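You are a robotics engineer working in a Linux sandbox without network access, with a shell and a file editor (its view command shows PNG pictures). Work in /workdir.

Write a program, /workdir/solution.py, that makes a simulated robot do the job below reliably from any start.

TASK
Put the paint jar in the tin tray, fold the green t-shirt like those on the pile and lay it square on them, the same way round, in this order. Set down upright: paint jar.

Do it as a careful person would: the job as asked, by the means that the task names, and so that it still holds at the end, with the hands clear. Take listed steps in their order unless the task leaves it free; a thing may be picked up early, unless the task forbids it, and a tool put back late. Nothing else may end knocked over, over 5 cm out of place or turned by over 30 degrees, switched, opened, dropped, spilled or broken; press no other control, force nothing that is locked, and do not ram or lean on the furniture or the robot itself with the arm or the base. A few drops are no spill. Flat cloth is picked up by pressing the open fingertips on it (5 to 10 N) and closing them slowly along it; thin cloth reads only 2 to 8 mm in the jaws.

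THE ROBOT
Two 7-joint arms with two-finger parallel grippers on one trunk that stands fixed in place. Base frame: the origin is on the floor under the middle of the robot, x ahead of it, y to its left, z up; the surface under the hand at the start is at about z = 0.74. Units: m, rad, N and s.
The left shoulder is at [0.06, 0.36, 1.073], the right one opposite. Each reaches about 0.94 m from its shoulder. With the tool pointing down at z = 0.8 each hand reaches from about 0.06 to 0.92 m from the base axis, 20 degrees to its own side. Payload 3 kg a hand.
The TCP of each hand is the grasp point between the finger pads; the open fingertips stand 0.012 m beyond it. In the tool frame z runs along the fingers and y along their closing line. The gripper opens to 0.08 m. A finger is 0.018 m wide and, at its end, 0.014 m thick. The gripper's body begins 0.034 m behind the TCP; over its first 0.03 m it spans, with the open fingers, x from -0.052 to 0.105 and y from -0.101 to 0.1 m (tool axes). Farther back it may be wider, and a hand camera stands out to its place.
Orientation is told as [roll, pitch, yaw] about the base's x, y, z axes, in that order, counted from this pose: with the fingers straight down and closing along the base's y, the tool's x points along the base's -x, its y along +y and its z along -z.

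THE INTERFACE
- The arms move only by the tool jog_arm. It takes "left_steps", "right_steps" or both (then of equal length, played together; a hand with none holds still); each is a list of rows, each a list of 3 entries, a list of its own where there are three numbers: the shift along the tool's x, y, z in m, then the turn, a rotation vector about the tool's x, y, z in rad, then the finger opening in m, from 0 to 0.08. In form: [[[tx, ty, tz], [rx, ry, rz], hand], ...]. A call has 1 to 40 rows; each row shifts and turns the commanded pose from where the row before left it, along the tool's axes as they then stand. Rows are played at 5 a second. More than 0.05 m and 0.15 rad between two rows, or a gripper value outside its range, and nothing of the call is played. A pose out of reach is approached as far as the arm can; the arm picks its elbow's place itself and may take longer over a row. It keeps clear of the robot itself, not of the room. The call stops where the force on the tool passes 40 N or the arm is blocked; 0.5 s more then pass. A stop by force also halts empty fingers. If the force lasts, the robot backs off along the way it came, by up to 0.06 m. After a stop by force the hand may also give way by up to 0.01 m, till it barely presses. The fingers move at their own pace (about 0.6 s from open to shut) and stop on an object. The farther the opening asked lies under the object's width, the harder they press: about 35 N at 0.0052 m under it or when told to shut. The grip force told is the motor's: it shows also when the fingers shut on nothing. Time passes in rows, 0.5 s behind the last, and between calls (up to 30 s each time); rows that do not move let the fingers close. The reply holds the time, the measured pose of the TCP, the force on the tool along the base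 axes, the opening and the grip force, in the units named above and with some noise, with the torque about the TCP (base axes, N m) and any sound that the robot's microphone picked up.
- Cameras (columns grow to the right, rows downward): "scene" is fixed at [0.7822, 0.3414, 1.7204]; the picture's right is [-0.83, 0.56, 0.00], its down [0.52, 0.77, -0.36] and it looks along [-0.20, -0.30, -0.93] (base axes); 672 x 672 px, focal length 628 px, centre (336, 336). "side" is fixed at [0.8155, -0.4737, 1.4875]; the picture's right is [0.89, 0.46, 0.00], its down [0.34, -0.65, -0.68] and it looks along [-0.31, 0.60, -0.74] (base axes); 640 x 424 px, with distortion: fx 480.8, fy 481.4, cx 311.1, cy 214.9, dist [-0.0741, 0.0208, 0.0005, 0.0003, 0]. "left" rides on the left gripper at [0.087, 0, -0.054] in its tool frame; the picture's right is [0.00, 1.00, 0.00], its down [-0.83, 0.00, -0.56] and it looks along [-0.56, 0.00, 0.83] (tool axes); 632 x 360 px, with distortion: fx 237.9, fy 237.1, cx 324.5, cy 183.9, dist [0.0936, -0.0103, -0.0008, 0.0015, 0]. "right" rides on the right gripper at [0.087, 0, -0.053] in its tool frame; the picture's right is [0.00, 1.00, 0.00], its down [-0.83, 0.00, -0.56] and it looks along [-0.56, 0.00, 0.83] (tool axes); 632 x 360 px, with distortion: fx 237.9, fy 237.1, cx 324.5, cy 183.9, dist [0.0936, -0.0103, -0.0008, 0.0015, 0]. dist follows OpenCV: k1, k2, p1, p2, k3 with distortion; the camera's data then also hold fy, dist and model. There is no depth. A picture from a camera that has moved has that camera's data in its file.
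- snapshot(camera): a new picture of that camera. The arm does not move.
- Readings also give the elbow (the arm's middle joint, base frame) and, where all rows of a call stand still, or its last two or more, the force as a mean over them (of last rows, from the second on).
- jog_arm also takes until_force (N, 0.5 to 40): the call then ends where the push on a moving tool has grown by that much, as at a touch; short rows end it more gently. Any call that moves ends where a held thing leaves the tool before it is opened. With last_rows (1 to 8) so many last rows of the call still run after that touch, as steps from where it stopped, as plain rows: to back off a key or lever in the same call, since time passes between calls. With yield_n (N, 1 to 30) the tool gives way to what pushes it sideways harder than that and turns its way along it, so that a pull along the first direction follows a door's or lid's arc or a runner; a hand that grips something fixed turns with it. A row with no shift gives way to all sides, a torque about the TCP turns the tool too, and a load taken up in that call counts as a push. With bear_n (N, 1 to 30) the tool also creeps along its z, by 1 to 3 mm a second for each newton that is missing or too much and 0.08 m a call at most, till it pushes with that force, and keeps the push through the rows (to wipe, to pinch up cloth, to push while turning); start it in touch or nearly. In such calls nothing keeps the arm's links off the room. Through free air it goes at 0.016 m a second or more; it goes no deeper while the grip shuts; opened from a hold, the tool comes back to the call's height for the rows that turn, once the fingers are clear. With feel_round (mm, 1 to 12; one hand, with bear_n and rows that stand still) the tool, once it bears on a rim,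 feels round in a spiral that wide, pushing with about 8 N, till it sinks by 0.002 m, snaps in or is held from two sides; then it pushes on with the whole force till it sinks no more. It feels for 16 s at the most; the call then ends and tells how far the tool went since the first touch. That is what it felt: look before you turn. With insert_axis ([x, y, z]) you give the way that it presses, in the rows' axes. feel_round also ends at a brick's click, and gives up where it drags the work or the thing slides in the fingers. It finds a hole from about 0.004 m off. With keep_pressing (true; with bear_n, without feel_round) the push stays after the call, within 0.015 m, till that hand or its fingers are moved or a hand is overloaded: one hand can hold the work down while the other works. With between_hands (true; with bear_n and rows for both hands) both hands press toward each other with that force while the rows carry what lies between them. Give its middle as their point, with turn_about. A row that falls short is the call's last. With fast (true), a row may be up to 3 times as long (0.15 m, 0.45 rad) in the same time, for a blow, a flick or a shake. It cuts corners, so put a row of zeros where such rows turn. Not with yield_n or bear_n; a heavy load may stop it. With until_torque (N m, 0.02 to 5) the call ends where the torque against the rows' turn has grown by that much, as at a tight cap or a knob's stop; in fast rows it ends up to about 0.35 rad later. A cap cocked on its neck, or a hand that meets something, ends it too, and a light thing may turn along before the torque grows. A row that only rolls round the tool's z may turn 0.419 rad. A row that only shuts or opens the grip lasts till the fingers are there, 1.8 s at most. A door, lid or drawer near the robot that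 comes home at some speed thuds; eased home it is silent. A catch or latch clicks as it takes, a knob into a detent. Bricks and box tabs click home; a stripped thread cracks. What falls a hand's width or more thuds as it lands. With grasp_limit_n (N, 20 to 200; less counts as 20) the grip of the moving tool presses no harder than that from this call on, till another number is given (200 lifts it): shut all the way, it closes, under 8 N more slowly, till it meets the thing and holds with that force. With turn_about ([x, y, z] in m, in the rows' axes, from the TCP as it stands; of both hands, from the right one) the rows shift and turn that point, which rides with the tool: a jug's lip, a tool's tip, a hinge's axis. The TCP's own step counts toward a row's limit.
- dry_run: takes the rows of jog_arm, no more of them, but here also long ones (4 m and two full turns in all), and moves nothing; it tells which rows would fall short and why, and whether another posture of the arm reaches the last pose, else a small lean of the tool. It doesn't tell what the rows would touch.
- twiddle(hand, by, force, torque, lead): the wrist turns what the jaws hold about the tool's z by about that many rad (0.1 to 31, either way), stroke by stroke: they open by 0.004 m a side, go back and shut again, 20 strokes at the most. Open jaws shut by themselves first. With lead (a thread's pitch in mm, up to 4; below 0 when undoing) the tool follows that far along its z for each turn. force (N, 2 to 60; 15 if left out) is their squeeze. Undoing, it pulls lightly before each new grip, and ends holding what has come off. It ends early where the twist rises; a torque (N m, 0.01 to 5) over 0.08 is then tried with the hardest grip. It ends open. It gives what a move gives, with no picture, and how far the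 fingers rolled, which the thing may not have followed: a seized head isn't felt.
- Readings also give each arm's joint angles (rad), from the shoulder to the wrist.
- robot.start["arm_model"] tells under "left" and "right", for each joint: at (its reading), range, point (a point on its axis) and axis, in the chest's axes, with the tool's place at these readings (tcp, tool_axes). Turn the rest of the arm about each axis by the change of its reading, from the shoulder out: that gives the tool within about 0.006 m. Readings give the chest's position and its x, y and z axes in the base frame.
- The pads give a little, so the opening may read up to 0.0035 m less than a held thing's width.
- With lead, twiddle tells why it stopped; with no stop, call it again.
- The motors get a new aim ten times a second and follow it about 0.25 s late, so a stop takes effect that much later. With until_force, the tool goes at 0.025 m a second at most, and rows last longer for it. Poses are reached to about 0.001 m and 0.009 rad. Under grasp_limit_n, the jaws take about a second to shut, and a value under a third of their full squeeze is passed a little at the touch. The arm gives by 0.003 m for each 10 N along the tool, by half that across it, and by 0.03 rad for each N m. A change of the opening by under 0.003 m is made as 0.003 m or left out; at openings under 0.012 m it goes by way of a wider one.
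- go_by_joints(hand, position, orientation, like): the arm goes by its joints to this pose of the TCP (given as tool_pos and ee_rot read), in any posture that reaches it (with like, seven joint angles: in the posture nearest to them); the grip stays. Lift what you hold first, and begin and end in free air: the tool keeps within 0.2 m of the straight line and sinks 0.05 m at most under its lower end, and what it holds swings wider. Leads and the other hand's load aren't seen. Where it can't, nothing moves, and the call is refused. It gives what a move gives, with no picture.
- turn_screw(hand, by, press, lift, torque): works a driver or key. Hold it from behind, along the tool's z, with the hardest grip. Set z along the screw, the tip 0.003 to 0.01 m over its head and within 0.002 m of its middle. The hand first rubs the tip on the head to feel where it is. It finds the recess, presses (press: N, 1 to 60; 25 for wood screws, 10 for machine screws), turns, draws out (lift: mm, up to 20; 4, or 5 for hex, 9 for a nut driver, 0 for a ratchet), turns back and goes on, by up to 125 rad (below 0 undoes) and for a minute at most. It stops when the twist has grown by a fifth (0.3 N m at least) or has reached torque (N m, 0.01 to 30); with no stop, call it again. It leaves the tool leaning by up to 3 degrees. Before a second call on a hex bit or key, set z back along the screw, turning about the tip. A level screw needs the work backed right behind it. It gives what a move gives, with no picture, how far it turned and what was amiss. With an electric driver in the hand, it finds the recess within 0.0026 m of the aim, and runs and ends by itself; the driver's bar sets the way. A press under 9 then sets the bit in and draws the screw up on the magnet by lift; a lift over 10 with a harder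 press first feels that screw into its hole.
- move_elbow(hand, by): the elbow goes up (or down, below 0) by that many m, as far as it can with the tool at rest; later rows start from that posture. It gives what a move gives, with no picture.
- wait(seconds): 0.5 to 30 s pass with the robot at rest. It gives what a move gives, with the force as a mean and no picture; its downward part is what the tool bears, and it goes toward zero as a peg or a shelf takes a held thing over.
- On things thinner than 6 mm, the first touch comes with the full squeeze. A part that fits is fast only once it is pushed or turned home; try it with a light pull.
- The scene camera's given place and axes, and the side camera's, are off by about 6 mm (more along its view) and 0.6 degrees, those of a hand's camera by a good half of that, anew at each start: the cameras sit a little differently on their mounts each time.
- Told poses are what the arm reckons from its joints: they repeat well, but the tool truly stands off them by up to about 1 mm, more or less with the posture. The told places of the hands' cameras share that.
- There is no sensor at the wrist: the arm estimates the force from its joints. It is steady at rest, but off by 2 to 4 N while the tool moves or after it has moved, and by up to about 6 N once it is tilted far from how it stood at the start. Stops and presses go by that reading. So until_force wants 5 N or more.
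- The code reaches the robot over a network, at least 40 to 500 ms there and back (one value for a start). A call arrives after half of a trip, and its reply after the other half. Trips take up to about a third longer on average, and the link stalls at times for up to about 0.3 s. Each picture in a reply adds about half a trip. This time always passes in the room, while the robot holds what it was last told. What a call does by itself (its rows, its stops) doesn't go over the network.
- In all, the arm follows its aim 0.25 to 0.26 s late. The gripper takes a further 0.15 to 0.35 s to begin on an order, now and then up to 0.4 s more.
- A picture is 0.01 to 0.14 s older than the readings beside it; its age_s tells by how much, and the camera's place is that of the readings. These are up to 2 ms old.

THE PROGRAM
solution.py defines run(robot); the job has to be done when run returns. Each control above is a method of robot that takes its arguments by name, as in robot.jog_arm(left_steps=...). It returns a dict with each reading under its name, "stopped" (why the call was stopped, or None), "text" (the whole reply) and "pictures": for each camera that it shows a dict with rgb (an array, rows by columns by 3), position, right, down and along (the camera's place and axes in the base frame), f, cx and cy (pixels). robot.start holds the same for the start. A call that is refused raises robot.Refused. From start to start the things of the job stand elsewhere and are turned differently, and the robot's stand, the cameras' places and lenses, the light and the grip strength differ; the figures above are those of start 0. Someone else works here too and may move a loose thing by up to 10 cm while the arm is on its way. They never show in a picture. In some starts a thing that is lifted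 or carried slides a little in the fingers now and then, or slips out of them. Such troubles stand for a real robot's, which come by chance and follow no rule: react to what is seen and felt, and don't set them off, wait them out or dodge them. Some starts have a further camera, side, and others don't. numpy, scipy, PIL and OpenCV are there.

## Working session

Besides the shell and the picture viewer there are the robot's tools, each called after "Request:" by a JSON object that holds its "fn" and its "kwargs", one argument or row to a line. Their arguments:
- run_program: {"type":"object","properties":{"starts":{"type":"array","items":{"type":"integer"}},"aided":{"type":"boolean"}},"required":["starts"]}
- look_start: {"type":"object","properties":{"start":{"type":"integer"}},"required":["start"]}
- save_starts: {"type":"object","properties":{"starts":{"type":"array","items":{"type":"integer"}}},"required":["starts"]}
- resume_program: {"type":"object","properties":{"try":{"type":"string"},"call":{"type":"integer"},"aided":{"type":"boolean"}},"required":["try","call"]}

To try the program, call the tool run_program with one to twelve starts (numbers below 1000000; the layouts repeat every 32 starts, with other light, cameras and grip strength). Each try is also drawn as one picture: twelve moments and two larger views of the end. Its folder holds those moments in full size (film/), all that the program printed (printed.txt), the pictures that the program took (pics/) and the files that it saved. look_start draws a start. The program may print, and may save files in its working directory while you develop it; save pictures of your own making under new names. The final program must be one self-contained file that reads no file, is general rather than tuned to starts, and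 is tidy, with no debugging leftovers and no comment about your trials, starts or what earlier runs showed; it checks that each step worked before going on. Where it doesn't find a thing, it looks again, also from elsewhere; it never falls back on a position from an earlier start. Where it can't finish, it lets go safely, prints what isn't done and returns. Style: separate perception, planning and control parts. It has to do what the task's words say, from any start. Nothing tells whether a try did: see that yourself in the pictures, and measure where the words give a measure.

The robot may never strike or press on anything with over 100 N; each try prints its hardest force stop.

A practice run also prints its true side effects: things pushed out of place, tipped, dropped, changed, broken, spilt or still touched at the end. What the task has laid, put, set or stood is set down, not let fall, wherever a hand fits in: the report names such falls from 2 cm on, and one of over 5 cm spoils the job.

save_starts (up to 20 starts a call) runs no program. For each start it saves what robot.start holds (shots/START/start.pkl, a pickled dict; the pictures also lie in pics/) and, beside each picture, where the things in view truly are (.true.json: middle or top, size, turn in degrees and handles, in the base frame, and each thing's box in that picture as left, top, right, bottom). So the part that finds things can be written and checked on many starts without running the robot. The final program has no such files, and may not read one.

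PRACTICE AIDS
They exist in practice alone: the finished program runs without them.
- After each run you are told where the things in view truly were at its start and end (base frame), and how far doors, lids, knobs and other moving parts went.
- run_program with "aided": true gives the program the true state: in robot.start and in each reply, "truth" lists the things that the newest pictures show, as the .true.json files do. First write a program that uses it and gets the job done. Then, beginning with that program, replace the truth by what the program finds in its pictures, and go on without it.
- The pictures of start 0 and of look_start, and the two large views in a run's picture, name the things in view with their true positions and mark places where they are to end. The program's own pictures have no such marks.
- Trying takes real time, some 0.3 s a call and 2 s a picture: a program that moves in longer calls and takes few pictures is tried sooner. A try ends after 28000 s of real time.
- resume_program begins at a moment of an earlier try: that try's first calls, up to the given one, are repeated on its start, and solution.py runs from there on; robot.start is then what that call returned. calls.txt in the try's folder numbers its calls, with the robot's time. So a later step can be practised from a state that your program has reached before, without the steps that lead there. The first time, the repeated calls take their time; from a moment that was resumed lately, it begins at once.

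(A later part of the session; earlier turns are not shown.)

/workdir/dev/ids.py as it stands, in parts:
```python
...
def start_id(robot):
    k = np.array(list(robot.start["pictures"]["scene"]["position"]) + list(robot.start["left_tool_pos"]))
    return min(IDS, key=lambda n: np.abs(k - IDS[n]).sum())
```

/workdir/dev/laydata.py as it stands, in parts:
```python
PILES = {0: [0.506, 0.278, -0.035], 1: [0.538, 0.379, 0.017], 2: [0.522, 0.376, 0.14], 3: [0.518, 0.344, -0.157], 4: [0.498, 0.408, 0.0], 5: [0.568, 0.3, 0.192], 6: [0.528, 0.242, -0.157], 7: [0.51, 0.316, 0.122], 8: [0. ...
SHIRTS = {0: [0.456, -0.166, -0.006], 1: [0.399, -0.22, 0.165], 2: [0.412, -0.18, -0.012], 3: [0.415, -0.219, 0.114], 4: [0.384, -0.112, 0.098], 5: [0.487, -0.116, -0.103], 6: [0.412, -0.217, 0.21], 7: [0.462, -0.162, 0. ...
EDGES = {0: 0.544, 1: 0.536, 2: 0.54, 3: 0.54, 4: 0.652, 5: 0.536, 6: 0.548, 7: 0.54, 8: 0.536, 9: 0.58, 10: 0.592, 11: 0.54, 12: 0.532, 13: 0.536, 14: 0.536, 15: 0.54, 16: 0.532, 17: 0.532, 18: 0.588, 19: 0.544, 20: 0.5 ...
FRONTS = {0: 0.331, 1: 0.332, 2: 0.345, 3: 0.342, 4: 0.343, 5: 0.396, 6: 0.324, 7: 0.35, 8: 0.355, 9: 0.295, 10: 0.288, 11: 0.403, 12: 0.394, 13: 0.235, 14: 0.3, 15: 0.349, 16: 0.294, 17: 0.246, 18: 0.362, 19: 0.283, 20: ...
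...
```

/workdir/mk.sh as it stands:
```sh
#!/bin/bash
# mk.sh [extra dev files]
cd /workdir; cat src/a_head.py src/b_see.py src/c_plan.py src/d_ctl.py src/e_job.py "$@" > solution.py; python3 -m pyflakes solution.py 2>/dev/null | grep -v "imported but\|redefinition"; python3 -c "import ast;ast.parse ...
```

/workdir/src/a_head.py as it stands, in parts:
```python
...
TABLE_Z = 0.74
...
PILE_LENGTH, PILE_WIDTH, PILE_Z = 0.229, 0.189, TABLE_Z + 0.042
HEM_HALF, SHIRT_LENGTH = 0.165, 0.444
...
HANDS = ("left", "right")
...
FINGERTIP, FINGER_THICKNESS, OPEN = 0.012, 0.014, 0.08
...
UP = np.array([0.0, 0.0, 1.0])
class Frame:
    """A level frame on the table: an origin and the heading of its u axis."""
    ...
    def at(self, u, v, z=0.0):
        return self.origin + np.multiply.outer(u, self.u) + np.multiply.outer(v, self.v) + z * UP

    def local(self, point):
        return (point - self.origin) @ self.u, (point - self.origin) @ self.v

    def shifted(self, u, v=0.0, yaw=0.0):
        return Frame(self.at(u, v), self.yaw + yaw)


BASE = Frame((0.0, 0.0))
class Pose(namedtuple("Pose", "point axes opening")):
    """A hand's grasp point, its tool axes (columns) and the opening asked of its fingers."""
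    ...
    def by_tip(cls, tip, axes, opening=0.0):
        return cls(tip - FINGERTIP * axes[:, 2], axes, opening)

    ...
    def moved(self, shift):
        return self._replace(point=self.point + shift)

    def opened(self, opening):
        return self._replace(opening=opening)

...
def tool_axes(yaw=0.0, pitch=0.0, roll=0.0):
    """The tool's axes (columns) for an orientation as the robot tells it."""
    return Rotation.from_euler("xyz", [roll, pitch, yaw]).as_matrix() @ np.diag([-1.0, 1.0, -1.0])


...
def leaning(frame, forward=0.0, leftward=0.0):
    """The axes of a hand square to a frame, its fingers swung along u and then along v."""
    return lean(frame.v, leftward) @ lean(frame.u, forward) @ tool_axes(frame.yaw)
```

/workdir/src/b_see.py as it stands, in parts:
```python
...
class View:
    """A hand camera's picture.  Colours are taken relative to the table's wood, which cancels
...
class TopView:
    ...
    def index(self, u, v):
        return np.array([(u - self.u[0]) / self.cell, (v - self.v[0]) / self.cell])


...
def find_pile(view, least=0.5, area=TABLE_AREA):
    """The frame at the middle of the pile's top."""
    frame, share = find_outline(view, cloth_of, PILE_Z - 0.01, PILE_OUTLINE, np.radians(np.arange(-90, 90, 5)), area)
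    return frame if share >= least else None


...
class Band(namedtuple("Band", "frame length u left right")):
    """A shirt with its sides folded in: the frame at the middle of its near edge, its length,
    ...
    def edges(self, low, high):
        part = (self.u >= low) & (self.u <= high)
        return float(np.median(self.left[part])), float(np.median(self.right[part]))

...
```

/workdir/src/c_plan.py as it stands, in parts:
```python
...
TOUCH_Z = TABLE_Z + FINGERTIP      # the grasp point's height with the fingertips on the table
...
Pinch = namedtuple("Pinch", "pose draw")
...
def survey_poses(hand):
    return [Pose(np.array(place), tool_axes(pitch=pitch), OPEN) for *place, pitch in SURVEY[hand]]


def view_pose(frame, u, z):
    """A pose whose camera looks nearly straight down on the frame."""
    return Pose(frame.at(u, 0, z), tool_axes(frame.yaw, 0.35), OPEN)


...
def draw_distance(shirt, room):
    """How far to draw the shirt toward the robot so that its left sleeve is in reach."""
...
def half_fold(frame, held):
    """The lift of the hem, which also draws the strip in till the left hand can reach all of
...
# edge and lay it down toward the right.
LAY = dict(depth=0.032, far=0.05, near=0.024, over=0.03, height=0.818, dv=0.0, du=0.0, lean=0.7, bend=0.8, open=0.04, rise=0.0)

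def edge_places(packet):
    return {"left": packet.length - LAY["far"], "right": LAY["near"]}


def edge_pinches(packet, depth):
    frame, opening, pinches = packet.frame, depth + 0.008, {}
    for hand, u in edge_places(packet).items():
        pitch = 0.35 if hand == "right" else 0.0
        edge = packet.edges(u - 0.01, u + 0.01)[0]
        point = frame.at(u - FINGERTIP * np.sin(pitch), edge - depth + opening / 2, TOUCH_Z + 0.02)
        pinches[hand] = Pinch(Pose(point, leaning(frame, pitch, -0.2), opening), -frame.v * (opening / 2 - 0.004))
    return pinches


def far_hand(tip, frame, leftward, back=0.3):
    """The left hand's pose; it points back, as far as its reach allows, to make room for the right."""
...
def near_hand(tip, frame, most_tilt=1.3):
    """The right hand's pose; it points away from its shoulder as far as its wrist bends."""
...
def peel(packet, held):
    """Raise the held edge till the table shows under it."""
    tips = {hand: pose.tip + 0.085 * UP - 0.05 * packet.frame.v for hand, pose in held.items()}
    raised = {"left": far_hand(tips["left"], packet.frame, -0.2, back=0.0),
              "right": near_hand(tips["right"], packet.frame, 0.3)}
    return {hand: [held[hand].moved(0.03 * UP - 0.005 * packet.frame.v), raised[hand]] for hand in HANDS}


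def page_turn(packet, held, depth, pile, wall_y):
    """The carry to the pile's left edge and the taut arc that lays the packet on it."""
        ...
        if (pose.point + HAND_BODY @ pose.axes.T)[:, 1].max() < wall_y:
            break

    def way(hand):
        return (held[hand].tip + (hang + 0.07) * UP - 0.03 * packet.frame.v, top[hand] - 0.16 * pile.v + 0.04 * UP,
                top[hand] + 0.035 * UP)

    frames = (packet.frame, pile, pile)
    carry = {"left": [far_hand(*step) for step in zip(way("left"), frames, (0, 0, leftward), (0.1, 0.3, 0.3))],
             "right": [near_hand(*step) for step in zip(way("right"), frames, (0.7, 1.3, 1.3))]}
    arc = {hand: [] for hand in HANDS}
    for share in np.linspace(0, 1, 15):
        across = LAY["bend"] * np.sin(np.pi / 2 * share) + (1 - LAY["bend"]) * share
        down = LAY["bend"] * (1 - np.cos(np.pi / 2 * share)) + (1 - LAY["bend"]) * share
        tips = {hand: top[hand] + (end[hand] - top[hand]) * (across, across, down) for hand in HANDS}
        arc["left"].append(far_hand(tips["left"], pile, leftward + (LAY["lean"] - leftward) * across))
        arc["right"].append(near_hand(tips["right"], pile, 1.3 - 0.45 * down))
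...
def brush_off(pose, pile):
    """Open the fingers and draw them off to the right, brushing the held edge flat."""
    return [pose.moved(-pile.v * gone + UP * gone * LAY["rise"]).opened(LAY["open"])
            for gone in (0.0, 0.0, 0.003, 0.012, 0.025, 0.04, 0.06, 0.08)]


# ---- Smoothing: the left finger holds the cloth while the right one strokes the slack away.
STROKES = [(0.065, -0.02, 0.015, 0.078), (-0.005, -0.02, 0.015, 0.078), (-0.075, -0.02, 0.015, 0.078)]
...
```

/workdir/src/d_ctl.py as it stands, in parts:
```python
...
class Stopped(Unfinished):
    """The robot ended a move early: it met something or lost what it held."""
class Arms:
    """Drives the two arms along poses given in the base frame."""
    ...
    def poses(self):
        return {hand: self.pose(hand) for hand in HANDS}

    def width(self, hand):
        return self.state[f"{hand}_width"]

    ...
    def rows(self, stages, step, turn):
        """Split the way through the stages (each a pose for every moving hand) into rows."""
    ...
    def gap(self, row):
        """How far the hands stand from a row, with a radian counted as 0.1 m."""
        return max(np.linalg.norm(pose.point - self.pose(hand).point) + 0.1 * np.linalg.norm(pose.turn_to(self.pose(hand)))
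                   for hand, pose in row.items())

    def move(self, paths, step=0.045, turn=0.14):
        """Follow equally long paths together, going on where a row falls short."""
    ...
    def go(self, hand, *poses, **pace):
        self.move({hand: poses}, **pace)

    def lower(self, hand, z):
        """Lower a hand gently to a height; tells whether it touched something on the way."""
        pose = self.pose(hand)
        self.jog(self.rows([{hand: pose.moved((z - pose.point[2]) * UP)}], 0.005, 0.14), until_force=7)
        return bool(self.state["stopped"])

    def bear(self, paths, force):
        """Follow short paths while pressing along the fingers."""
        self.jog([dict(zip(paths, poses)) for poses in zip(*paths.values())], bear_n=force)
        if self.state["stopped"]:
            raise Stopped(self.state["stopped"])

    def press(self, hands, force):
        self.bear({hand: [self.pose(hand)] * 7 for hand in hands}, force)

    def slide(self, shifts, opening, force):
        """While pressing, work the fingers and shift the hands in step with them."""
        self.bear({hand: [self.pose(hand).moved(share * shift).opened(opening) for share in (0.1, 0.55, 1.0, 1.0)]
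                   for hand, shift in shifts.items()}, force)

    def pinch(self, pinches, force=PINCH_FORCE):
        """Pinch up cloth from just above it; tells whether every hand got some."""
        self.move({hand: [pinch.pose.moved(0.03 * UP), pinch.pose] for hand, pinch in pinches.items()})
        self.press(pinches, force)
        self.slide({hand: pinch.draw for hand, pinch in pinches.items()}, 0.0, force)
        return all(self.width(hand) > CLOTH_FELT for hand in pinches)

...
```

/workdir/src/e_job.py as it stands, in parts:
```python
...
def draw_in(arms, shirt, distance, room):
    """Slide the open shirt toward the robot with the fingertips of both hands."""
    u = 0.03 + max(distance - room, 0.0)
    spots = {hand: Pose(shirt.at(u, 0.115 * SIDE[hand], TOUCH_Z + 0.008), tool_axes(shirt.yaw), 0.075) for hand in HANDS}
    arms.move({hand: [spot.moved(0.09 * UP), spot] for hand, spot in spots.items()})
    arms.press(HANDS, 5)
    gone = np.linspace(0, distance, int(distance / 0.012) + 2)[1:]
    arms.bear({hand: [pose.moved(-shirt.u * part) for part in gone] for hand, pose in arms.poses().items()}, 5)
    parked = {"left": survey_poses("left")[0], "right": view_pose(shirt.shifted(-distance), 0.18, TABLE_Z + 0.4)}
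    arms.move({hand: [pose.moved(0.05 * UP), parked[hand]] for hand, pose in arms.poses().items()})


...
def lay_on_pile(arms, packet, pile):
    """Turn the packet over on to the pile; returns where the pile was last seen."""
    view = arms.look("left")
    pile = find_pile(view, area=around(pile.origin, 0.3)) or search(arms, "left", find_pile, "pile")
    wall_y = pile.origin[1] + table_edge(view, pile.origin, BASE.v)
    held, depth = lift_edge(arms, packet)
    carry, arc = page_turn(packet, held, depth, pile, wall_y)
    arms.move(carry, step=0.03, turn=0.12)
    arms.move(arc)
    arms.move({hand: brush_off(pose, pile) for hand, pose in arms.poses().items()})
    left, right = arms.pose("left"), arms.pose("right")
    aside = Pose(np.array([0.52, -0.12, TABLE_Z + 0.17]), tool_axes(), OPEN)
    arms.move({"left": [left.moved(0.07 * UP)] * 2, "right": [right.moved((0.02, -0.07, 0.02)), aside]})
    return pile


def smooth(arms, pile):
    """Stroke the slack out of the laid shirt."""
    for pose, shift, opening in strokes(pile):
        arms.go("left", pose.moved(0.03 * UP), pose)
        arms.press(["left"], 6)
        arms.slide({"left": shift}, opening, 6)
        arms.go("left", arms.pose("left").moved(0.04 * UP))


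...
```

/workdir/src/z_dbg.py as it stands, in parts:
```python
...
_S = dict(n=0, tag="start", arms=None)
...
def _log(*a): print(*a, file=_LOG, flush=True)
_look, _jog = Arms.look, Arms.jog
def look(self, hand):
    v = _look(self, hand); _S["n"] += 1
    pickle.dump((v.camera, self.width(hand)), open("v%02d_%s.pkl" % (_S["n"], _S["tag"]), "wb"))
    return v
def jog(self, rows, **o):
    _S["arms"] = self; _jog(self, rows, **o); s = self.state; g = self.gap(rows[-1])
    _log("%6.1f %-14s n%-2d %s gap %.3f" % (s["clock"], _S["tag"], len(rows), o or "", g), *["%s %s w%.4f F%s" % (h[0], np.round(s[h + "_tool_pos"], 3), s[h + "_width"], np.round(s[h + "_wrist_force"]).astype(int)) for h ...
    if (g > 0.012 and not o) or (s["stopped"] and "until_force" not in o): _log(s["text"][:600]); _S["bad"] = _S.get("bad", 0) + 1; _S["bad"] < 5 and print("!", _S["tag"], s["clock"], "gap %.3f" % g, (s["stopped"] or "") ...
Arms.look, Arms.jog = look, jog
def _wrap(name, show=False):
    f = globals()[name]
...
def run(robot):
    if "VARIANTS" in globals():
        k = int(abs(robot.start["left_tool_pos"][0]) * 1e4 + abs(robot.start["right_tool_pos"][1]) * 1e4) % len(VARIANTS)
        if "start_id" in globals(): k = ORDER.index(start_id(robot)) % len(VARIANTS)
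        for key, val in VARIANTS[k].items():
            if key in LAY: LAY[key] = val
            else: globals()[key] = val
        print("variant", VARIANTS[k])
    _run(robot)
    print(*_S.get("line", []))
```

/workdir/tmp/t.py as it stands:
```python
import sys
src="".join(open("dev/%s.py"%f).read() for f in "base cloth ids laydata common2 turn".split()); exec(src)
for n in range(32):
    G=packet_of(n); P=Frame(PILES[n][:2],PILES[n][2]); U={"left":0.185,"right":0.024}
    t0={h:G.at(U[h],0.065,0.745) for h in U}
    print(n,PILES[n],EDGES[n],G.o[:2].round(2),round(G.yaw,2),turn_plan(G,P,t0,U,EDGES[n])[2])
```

```bash
cd /workdir && python3 - <<'EOF'
import pickle,glob,numpy as np
Q={h:[] for h in('left','right')}
for f in glob.glob('shots/*/start.pkl'):
    s=pickle.load(open(f,'rb'))
    for h in Q: Q[h].append(s[h+'_joint angles'])
for h in Q: print(h,np.min(Q[h],0),np.max(Q[h],0))
EOF
cp -r src src_032
python3 - <<'EOF'
import re
def sub(path, old, new):
    s=open(path).read(); assert s.count(old)==1,(path,old,s.count(old)); open(path,'w').write(s.replace(old,new))
C='/workdir/src/c_plan.py'; D='/workdir/src/d_ctl.py'; E='/workdir/src/e_job.py'
sub(C,'''    return {"left": packet.length - LAY["far"], "right": LAY["near"]}''','''    return {"left": max(packet.length - LAY["far"], LAY["near"] + 0.15), "right": LAY["near"]}''')
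sub(C,'''        pitch = 0.35 if hand == "right" else 0.0
        edge = packet.edges(u - 0.01, u + 0.01)[0]
        point = frame.at(u - FINGERTIP * np.sin(pitch), edge - depth + opening / 2, TOUCH_Z + 0.02)
        pinches[hand] = Pinch(Pose(point, leaning(frame, pitch, -0.2), opening), -frame.v * (opening / 2 - 0.004))
''','''        tip = frame.at(u, packet.edges(u - 0.01, u + 0.01)[0] - depth + opening / 2 - 0.002, TABLE_Z + 0.017)
        pose = far_hand(tip, frame, -0.2, LAY["back"]) if hand == "left" else Pose.by_tip(tip, leaning(frame, 0.35, -0.2))
        pinches[hand] = Pinch(pose.opened(opening), -frame.v * (opening / 2 - 0.004))
''')
sub(C,'open=0.04, rise=0.0)','open=0.04, rise=0.0, back=0.22)')
sub(C,'-0.2, back=0.0),','-0.2, LAY["back"]),')
sub(C,'(0, 0, leftward), (0.1, 0.3, 0.3))]','(0, 0, leftward))]')
s=open(C).read(); i=s.index('# ---- Smoothing')
s=s[:i]+'''def withdrawal(poses, pile):
    """Part the hands: the left one rises while the right one backs off."""
    left, right = poses["left"], poses["right"]
    return {"left": [left.moved(0.03 * UP), left.moved(0.12 * UP + 0.03 * pile.v)],
            "right": [near_hand(right.tip - way * pile.v + 0.5 * way * UP, pile, 0.85).opened(right.opening) for way in (0.04, 0.14)]}


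# ---- Smoothing: the left finger holds the cloth while the right one strokes the slack away.
STROKE = dict(us=(0.065, -0.005, -0.075), v=0.01, roll=0.1, start=0.015, end=0.075, rows=8, force=6)


def strokes(pile):
    """For each stroke, the poses of a hand that opens with its left finger at rest."""
    axes = leaning(pile, 0.0, -STROKE["roll"])
    openings = np.linspace(STROKE["start"], STROKE["end"], STROKE["rows"] + 1)
    return [[Pose.by_tip(pile.at(u, STROKE["v"], PILE_Z + 0.028) - axes[:, 1] * (opening + FINGER_THICKNESS) / 2, axes, opening)
             for opening in openings] for u in STROKE["us"]]


'''
open(C,'w').write(s)
sub(D,'''    def press(self, hands, force):
        self.bear({hand: [self.pose(hand)] * 7 for hand in hands}, force)
''','''    def press(self, hands, force):
        """Sink on to what lies under the fingers; returns the reading that stands for the force."""
        reading = force + float(np.clip(max(self.state[f"{hand}_wrist_force"][2] for hand in hands), -2, 3))
        self.bear({hand: [self.pose(hand)] * 9 for hand in hands}, reading)
        return reading
''')
sub(D,'''    def slide(self, shifts, opening, force):
        """While pressing, work the fingers and shift the hands in step with them."""
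        self.bear({hand: [self.pose(hand).moved(share * shift).opened(opening) for share in (0.1, 0.55, 1.0, 1.0)]
                   for hand, shift in shifts.items()}, force)

''','')
sub(D,'''        self.press(pinches, force)
        self.slide({hand: pinch.draw for hand, pinch in pinches.items()}, 0.0, force)
''','''        force = self.press(pinches, force)
        self.bear({hand: [self.pose(hand).moved(share * pinch.draw).opened(0.0) for share in (0.1, 0.55, 1.0, 1.0)]
                   for hand, pinch in pinches.items()}, force)
''')
sub(D,'''    def lower(self, hand, z):''','''    def swing(self, hand, pose):
        """Go through free air to a pose, with the elbow upright as at the start."""
        angles = Rotation.from_matrix(pose.axes @ tool_axes()).as_euler("xyz")
        self.state = self.robot.go_by_joints(hand=hand, position=pose.point.tolist(), orientation=angles.tolist(),
                                             like=list(self.robot.start[f"{hand}_joint angles"]))

    def settle(self, hand):
        """Bring an arm whose elbow has wandered back to its upright posture."""
        if abs(self.state[f"{hand}_joint angles"][2]) > 0.2:
            self.swing(hand, self.pose(hand))

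    def lower(self, hand, z):''')
sub(E,'''    arms.press(HANDS, 5)
''','''    force = arms.press(HANDS, 5)
''')
sub(E,'arms.poses().items()}, 5)','arms.poses().items()}, force)')
sub(E,'''    left, right = arms.pose("left"), arms.pose("right")
    aside = Pose(np.array([0.52, -0.12, TABLE_Z + 0.17]), tool_axes(), OPEN)
    arms.move({"left": [left.moved(0.07 * UP)] * 2, "right": [right.moved((0.02, -0.07, 0.02)), aside]})
    return pile
''','''    arms.move(withdrawal(arms.poses(), pile))
    arms.go("left", view_pose(pile, -0.04, PILE_Z + 0.27))
    arms.settle("left")
    arms.swing("right", survey_poses("right")[0])
    return pile
''')
sub(E,'''    view = arms.look("left")
    pile = find_pile(view, area''','''    for hand in HANDS:
        arms.settle(hand)
    view = arms.look("left")
    pile = find_pile(view, area''')
sub(E,'''    for pose, shift, opening in strokes(pile):
        arms.go("left", pose.moved(0.03 * UP), pose)
        arms.press(["left"], 6)
        arms.slide({"left": shift}, opening, 6)
''','''    for first, *rest in strokes(pile):
        arms.go("left", first.moved(0.03 * UP), first)
        force = arms.press(["left"], STROKE["force"])
        sunk = arms.pose("left").point - first.point
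        arms.bear({"left": [pose.moved(sunk) for pose in rest]}, force)
''')
Z='/workdir/src/z_dbg.py'
sub(Z,'''"el %.2f" % s["left_elbow"][1],''','''"el %.2f" % s["left_elbow"][1], "q", *[" ".join("%.1f" % s[h + "_joint angles"][i] for i in (0, 2, 4, 5)) + " |" for h in rows[0]],''')
sub(Z,'''            if key in LAY: LAY[key] = val''','''            if key in LAY: LAY[key] = val
            elif key in STROKE: STROKE[key] = val''')
EOF
python3 - <<'EOF'
exec(open('/workdir/src/a_head.py').read())
A=leaning(BASE,0,-0.1); print(A, "left finger dz", A[2,1])
EOF
```

```text
left [-0.03  -0.447 -0.021  1.991 -0.014  0.771 -0.033] [0.166 0.113 0.136 2.644 0.058 1.079 0.253]
right [ 0.087 -0.26   0.042  1.676 -0.035  0.794  0.15 ] [0.545 0.367 0.162 2.389 0.049 1.175 0.679]
[[-1.          0.          0.        ]
 [ 0.          0.99500417 -0.09983342]
 [ 0.         -0.09983342 -0.99500417]] left finger dz -0.09983341664682815
```

```bash
cd /workdir && cat > dev/air.py <<'EOF'

# ======== in-air test ========
LIFT = 0.035
_pose = Arms.pose
Arms.pose = lambda self, hand: _pose(self, hand).moved(-LIFT * UP)
_swing = Arms.swing
Arms.swing = lambda self, hand, pose: _swing(self, hand, pose.moved(LIFT * UP))
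def packet_of(n, length):
    shirt = Frame(SHIRTS[n][:2], SHIRTS[n][2])
    room = min((shirt.at(0, s * HEM_HALF)[0] - FRONTS[n]) / shirt.u[0] for s in (1, -1)) - 0.012
    shirt = shirt.shifted(-draw_distance(shirt, room))
    frame = half_fold(shirt, {})[2].shifted(SHIRT_LENGTH - length)
    u = np.arange(0, length, 0.001)
    return Band(frame, length, u, 0 * u + 0.094, 0 * u - 0.094)
def run(robot):
    arms = Arms(robot); rec = []
    _j = Arms.jog
    def jog(self, rows, **o):
        _j(self, rows, **o); rec.append((self.state["left_elbow"][1], self.gap(rows[-1])))
    Arms.jog = jog
    for n in TESTS[start_id(robot)]:
        packet = packet_of(n, 0.222); pile = Frame(PILES[n][:2], PILES[n][2]); frame = packet.frame; out = []
        def mark(tag):
            _log("##", n, tag); out.append("%s %.2f%s" % (tag, max(r[0] for r in rec), "" if len(rec) < 2 or max(r[1] for r in rec) < 0.012 else " GAP%.2f" % max(r[1] for r in rec))); rec.clear(); _S["tag"] = "%d after %s" % (n, tag)
        _S["bad"] = 9; t0 = arms.state["clock"]
        try:
            arms.swing("right", view_pose(frame, 0.055, TABLE_Z + 0.34)); arms.swing("left", view_pose(pile, -0.04, PILE_Z + 0.27))
            approach = {"left": 0.13 * UP + 0.08 * frame.v, "right": 0.13 * UP - 0.04 * frame.u - 0.08 * frame.v}
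            pinches = edge_pinches(packet, LAY["depth"])
            arms.move({hand: [pinch.pose.moved(approach[hand]), pinch.pose.moved(0.03 * UP), pinch.pose, pinch.pose.moved(pinch.draw - 0.008 * UP)] for hand, pinch in pinches.items()}); mark("pinch")
            held = arms.poses(); arms.move(peel(packet, held), step=0.03, turn=0.12); mark("peel")
            carry, arc = page_turn(packet, held, LAY["depth"], pile, EDGES[n])
            arms.move(carry, step=0.03, turn=0.12); mark("carry")
            arms.move(arc); mark("arc")
            arms.move({hand: brush_off(pose, pile) for hand, pose in arms.poses().items()}); mark("brush")
            arms.move(withdrawal(arms.poses(), pile)); mark("part")
            arms.go("left", view_pose(pile, -0.04, PILE_Z + 0.27)); arms.settle("left"); arms.swing("right", survey_poses("right")[0]); mark("view")
            arms.go("left", *[s[0] for s in strokes(pile)]); mark("sm")
            arms.go("left", view_pose(pile, -0.04, PILE_Z + 0.27)); rec.clear()
        except Exception as e:
            out.append("EXC " + str(e)[:90])
            try:
                arms.go("left", arms.pose("left").moved(0.05 * UP))
            except Exception: pass
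            try: arms.swing("left", survey_poses("left")[0]); arms.swing("right", survey_poses("right")[0])
            except Exception as e: print("EXC2", str(e)[:80])
        print(n, " ".join(o for o in out if "GAP" in o or "EXC" in o or float(o.split()[1]) > 0.395), "t%.0f" % (arms.state["clock"] - t0))
EOF
echo 'TESTS = {1: [0,1,2,3,5,6,7,8,11,12,13,14,15,16,17], 29: [19,20,21,22,23,24,25,26,28,29,30,31], 4:[4,9,10,18]}' > dev/t.py
./mk.sh src/z_dbg.py dev/laydata.py dev/ids.py dev/t.py dev/air.py
```

```text
(no output)
```

Request:
{"fn": "run_program", "kwargs": {
  "starts": [1,29,4],
  "aided": true
}}

```text
start 1: the program ran to its end; ended at 500 s after 185 calls; force stops 0; side effects: none; picture: runs/033_start1/film.png
truly, at the start (base frame, m): paint jar middle [0.612, 0.181, 0.764], turned -23.0 degrees; tin tray top [0.837, 0.258, 0.744], turned -104.0 degrees; green t-shirt middle [0.628, -0.182, 0.742], its own corners (two of the hem, then the upper outer ends) [[0.427, -0.384, 0.742], [0.372, -0.056, 0.742], [0.7, 0.086, 0.743], [0.783, -0.412, 0.743]], the middle of its top edge [0.828, -0.149, 0.742], 100% lying open; folded green t-shirt middle [0.538, 0.379, 0.771], turned -89.0 degrees; folded green t-shirt middle [0.537, 0.37, 0.75], turned -92.0 degrees; tin tray middle [0.837, 0.258, 0.75], turned -104.0 degrees
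truly, at the end (base frame, m): paint jar middle [0.612, 0.181, 0.764], turned -23.0 degrees; tin tray top [0.837, 0.258, 0.744], turned -104.0 degrees; green t-shirt middle [0.628, -0.182, 0.742], its own corners (two of the hem, then the upper outer ends) [[0.427, -0.384, 0.742], [0.372, -0.056, 0.742], [0.7, 0.086, 0.743], [0.783, -0.412, 0.743]], the middle of its top edge [0.828, -0.149, 0.742], 100% lying open; folded green t-shirt middle [0.538, 0.379, 0.771], turned -89.0 degrees; folded green t-shirt middle [0.537, 0.37, 0.75], turned -92.0 degrees
0  t33
1  t34
2  t32
3  t32
5  t33
6  t33
7  t32
8  t35
11  t33
12  t31
13 view 0.40 t33
14  t34
15  t33
16  t33
17 view 0.41 t37

start 29: the program ran to its end; ended at 451 s after 152 calls; force stops 0; side effects: none; picture: runs/033_start29/film.png
truly, at the start (base frame, m): paint jar middle [0.724, 0.197, 0.764], turned -137.0 degrees; tin tray top [0.811, 0.34, 0.744], turned -79.0 degrees; green t-shirt middle [0.668, -0.168, 0.742], its own corners (two of the hem, then the upper outer ends) [[0.435, -0.333, 0.742], [0.438, 0.0, 0.742], [0.785, 0.083, 0.743], [0.781, -0.422, 0.743]], the middle of its top edge [0.871, -0.17, 0.742], 100% lying open; folded green t-shirt middle [0.568, 0.385, 0.771], turned -78.0 degrees; folded green t-shirt middle [0.57, 0.383, 0.75], turned -81.0 degrees; tin tray middle [0.811, 0.34, 0.75], turned -79.0 degrees
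truly, at the end (base frame, m): paint jar middle [0.724, 0.197, 0.764], turned -137.0 degrees; tin tray top [0.811, 0.34, 0.744], turned -79.0 degrees; green t-shirt middle [0.668, -0.168, 0.742], its own corners (two of the hem, then the upper outer ends) [[0.435, -0.333, 0.742], [0.438, 0.0, 0.742], [0.785, 0.083, 0.743], [0.781, -0.422, 0.743]], the middle of its top edge [0.871, -0.17, 0.742], 100% lying open; folded green t-shirt middle [0.568, 0.385, 0.771], turned -78.0 degrees; folded green t-shirt middle [0.57, 0.383, 0.75], turned -81.0 degrees
19  t37
20  t40
21  t39
22 view 0.41 t40
23  t36
24  t36
25 view 0.41 t36
26  t39
28  t36
29  t38
30  t36
31 view 0.41 t40

start 4: the program ran to its end; ended at 132 s after 50 calls; force stops 0; side effects: none; picture: runs/033_start4/film.png
truly, at the start (base frame, m): paint jar middle [0.697, 0.277, 0.764], turned -109.0 degrees; tin tray top [0.767, 0.484, 0.744], turned -104.0 degrees; green t-shirt middle [0.614, -0.089, 0.742], its own corners (two of the hem, then the upper outer ends) [[0.4, -0.278, 0.742], [0.367, 0.054, 0.742], [0.704, 0.173, 0.743], [0.753, -0.329, 0.743]], the middle of its top edge [0.816, -0.07, 0.742], 100% lying open; folded green t-shirt middle [0.498, 0.408, 0.771], turned -90.0 degrees; folded green t-shirt middle [0.496, 0.399, 0.75], turned -93.0 degrees
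truly, at the end (base frame, m): paint jar middle [0.697, 0.277, 0.764], turned -109.0 degrees; tin tray top [0.767, 0.484, 0.744], turned -104.0 degrees; green t-shirt middle [0.614, -0.089, 0.742], its own corners (two of the hem, then the upper outer ends) [[0.4, -0.278, 0.742], [0.367, 0.054, 0.742], [0.704, 0.173, 0.743], [0.753, -0.329, 0.743]], the middle of its top edge [0.816, -0.07, 0.742], 100% lying open; folded green t-shirt middle [0.498, 0.408, 0.771], turned -90.0 degrees; folded green t-shirt middle [0.496, 0.399, 0.75], turned -93.0 degrees
4 carry 0.40 t32
9  t31
10  t35
18  t34
```

```bash
cd /workdir && ls runs/032_start0 runs/032_start0/pics | head -60; cat runs/032_start0/printed.txt | tail -5; ls runs/032_start0/film
```

```text
runs/032_start0:
calls.txt
film
film.png
frames.pkl
log.txt
pics
printed.txt
solution.py
v01_start.pkl
v02_put_jar_in_tray.pkl
v03_put_jar_in_tray.pkl
v04_grip_jar.pkl
v05_grip_jar.pkl
v06_set_jar_down.pkl
v07_put_jar_in_tray.pkl
v08_put_jar_in_tray.pkl
v09_bring_in_reach.pkl
v10_bring_in_reach.pkl
v11_bring_in_reach.pkl
v12_fold_sides.pkl
v13_fold_in_half.pkl
v14_lay_on_pile.pkl
v15_lift_edge.pkl
v16_view_pile.pkl
v17_view_pile.pkl

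runs/032_start0/pics:
000_left.json
000_left.png
000_right.json
000_right.png
000_scene.json
000_scene.png
000_side.json
000_side.png
002_left.json
002_left.png
003_left.json
003_left.png
004_left.json
004_left.png
006_left.json
006_left.png
009_left.json
009_left.png
016_left.json
016_left.png
021_left.json
021_left.png
022_left.json
022_left.png
023_right.json
023_right.png
025_right.json
025_right.png
032_right.json
032_right.png
050_right.json
050_right.png
! lay_on_pile 114.2 gap 0.159 
! lay_on_pile 115.5 gap 0.129 
! lay_on_pile 116.3 gap 0.129 
B(len 0.435 w 0.172 0.183) B(len 0.217 w 0.183 0.182)
00_0s.png
01_12s.png
02_26s.png
03_39s.png
04_51s.png
05_64s.png
06_69s.png
07_82s.png
08_95s.png
09_113s.png
10_127s.png
11_140s.png
```

```bash
cd /workdir && python3 -c "
import json
t=json.load(open('shots/0/pics/000_scene.true.json'))
print(json.dumps(t)[:2500])"; cat dev/truth.py | head -40
```

```text
{"time_s": 0.0, "things": [{"name": "paint jar", "centre": [0.762, 0.219, 0.764], "size": [0.044, 0.044, 0.048], "yaw": -107.0, "tilt": 0, "foot_top_z": [0.74, 0.788], "box": [294, 484, 325, 518]}, {"name": "tin tray", "top": [0.775, 0.363, 0.744], "size": [0.108, 0.108], "yaw": -75.0}, {"name": "green t-shirt", "centre": [0.687, -0.167, 0.742], "corners": [[0.801, -0.42, 0.743], [0.803, 0.085, 0.743], [0.456, 0.001, 0.742], [0.455, -0.332, 0.742]], "top_z": 0.748, "own_corners": [[0.455, -0.332, 0.742], [0.456, 0.001, 0.742], [0.803, 0.085, 0.743], [0.801, -0.42, 0.743]], "lies_open": 1.0, "neck": [0.89, -0.168, 0.742], "box": [99, 159, 393, 445]}, {"name": "folded green t-shirt", "centre": [0.506, 0.278, 0.771], "size": [0.189, 0.229, 0.021], "yaw": -92.0, "tilt": 0, "foot_top_z": [0.761, 0.782], "box": [390, 362, 499, 522]}, {"name": "folded green t-shirt", "centre":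 [0.504, 0.267, 0.75], "size": [0.189, 0.229, 0.021], "yaw": -94.0, "tilt": 0, "foot_top_z": [0.738, 0.762], "box": [391, 395, 446, 513]}, {"name": "tin tray", "centre": [0.775, 0.363, 0.75], "size": [0.12, 0.12, 0.02], "yaw": -75.0, "tilt": 0, "foot_top_z": [0.74, 0.76], "box": [300, 536, 413, 658]}]}
import json, numpy as np
def things(n):
    T=[]
    for c in ('scene','side','left','right'):
        try: T+=json.load(open(f'/workdir/shots/{n}/pics/000_{c}.true.json'))['things']
        except FileNotFoundError: pass
    return T
def shirt(n):
    sh=[t for t in things(n) if t['name']=='green t-shirt'][0]; c=np.array(sh['own_corners']); o=(c[0]+c[1])/2; d=(c[2]+c[3])/2-o
    return o[:2], np.arctan2(d[1],d[0])
def pile(n):
    p=max([t for t in things(n) if t['name']=='folded green t-shirt'],key=lambda t:t['centre'][2])
    return np.array(p['centre'][:2]), np.radians(p['yaw']+90)
def jar(n): return np.array([t for t in things(n) if t['name']=='paint jar'][0]['centre'][:2])
def tray(n):
    t=[t for t in things(n) if t['name']=='tin tray' and 'top' in t][0]
    return np.array(t['top'][:2]), np.radians(t['yaw'])
```

```bash
cd /workdir && python3 - <<'EOF'
def sub(path, old, new):
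    s=open(path).read(); assert s.count(old)==1,(path,old,s.count(old)); open(path,'w').write(s.replace(old,new))
D='/workdir/src/d_ctl.py'; E='/workdir/src/e_job.py'; Z='/workdir/src/z_dbg.py'
sub(D,'''        self.state = self.robot.go_by_joints(hand=hand, position=pose.point.tolist(), orientation=angles.tolist(),
                                             like=list(self.robot.start[f"{hand}_joint angles"]))
''','''        try:
            self.state = self.robot.go_by_joints(hand=hand, position=pose.point.tolist(), orientation=angles.tolist(),
                                                 like=list(self.robot.start[f"{hand}_joint angles"]))
        except self.robot.Refused:
            self.go(hand, pose)
        if self.state["stopped"]:
            raise Stopped(self.state["stopped"])
''')
sub(E,'''    arms.go("left", view_pose(pile, -0.04, PILE_Z + 0.27))
    arms.settle("left")
''','''    arms.swing("left", view_pose(pile, -0.04, PILE_Z + 0.27))
''')
sub(Z,'''    v = _look(self, hand); _S["n"] += 1
''','''    r = self.robot.snapshot(camera=hand); v = View(r["pictures"][hand], self.width(hand)); _S["n"] += 1
    if "truth" in r: pickle.dump(r["truth"], open("t%02d_%s.pkl" % (_S["n"], _S["tag"]), "wb"))
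''')
sub(Z,'''Arms.look, Arms.jog = look, jog
''','''_swing0 = Arms.swing
def swing(self, hand, pose):
    _swing0(self, hand, pose); _log("%6.1f %-14s swing %s" % (self.state["clock"], _S["tag"], hand), self.state[hand + "_joint angles"], self.state["text"][:80].replace("\\n", " "))
Arms.look, Arms.jog, Arms.swing = look, jog, swing
''')
EOF
cat > tt.py <<'EOF'
import sys, pickle, numpy as np, glob
exec(open('src/a_head.py').read()); exec(open('dev/laydata.py').read())
run=sys.argv[1] if sys.argv[1]!='last' else sorted(glob.glob('runs/*'))[-1][5:8]
for d in sorted(glob.glob('runs/%s_*'%run),key=lambda d:int(d.split('start')[-1])):
    n=int(d.split('start')[-1]); P=None
    for f in sorted(glob.glob(d+'/t*_lay_on_pile.pkl'))[:1]:
        T=pickle.load(open(f,'rb')); T=T['things'] if isinstance(T,dict) else T
        p=max([t for t in T if t['name']=='folded green t-shirt'],key=lambda t:t['centre'][2]); P=Frame(p['centre'],np.radians(p['yaw']+90))
    for f in sorted(glob.glob(d+'/t*_view_pile.pkl')):
        T=pickle.load(open(f,'rb')); T=T['things'] if isinstance(T,dict) else T
        for s in [t for t in T if t['name']=='green t-shirt'][:1]:
            L=lambda p:"%4.0f,%4.0f"%tuple(1000*np.array(P.local(np.array(p))))
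            print("%3d"%n,'c',L(s['centre']),'neck',L(s['neck']),'top %3.0f'%(1000*(s['top_z']-0.782)),'cor',*[L(c)+' |' for c in s['corners']])
EOF
./mk.sh src/z_dbg.py
```

```text
(no output)
```

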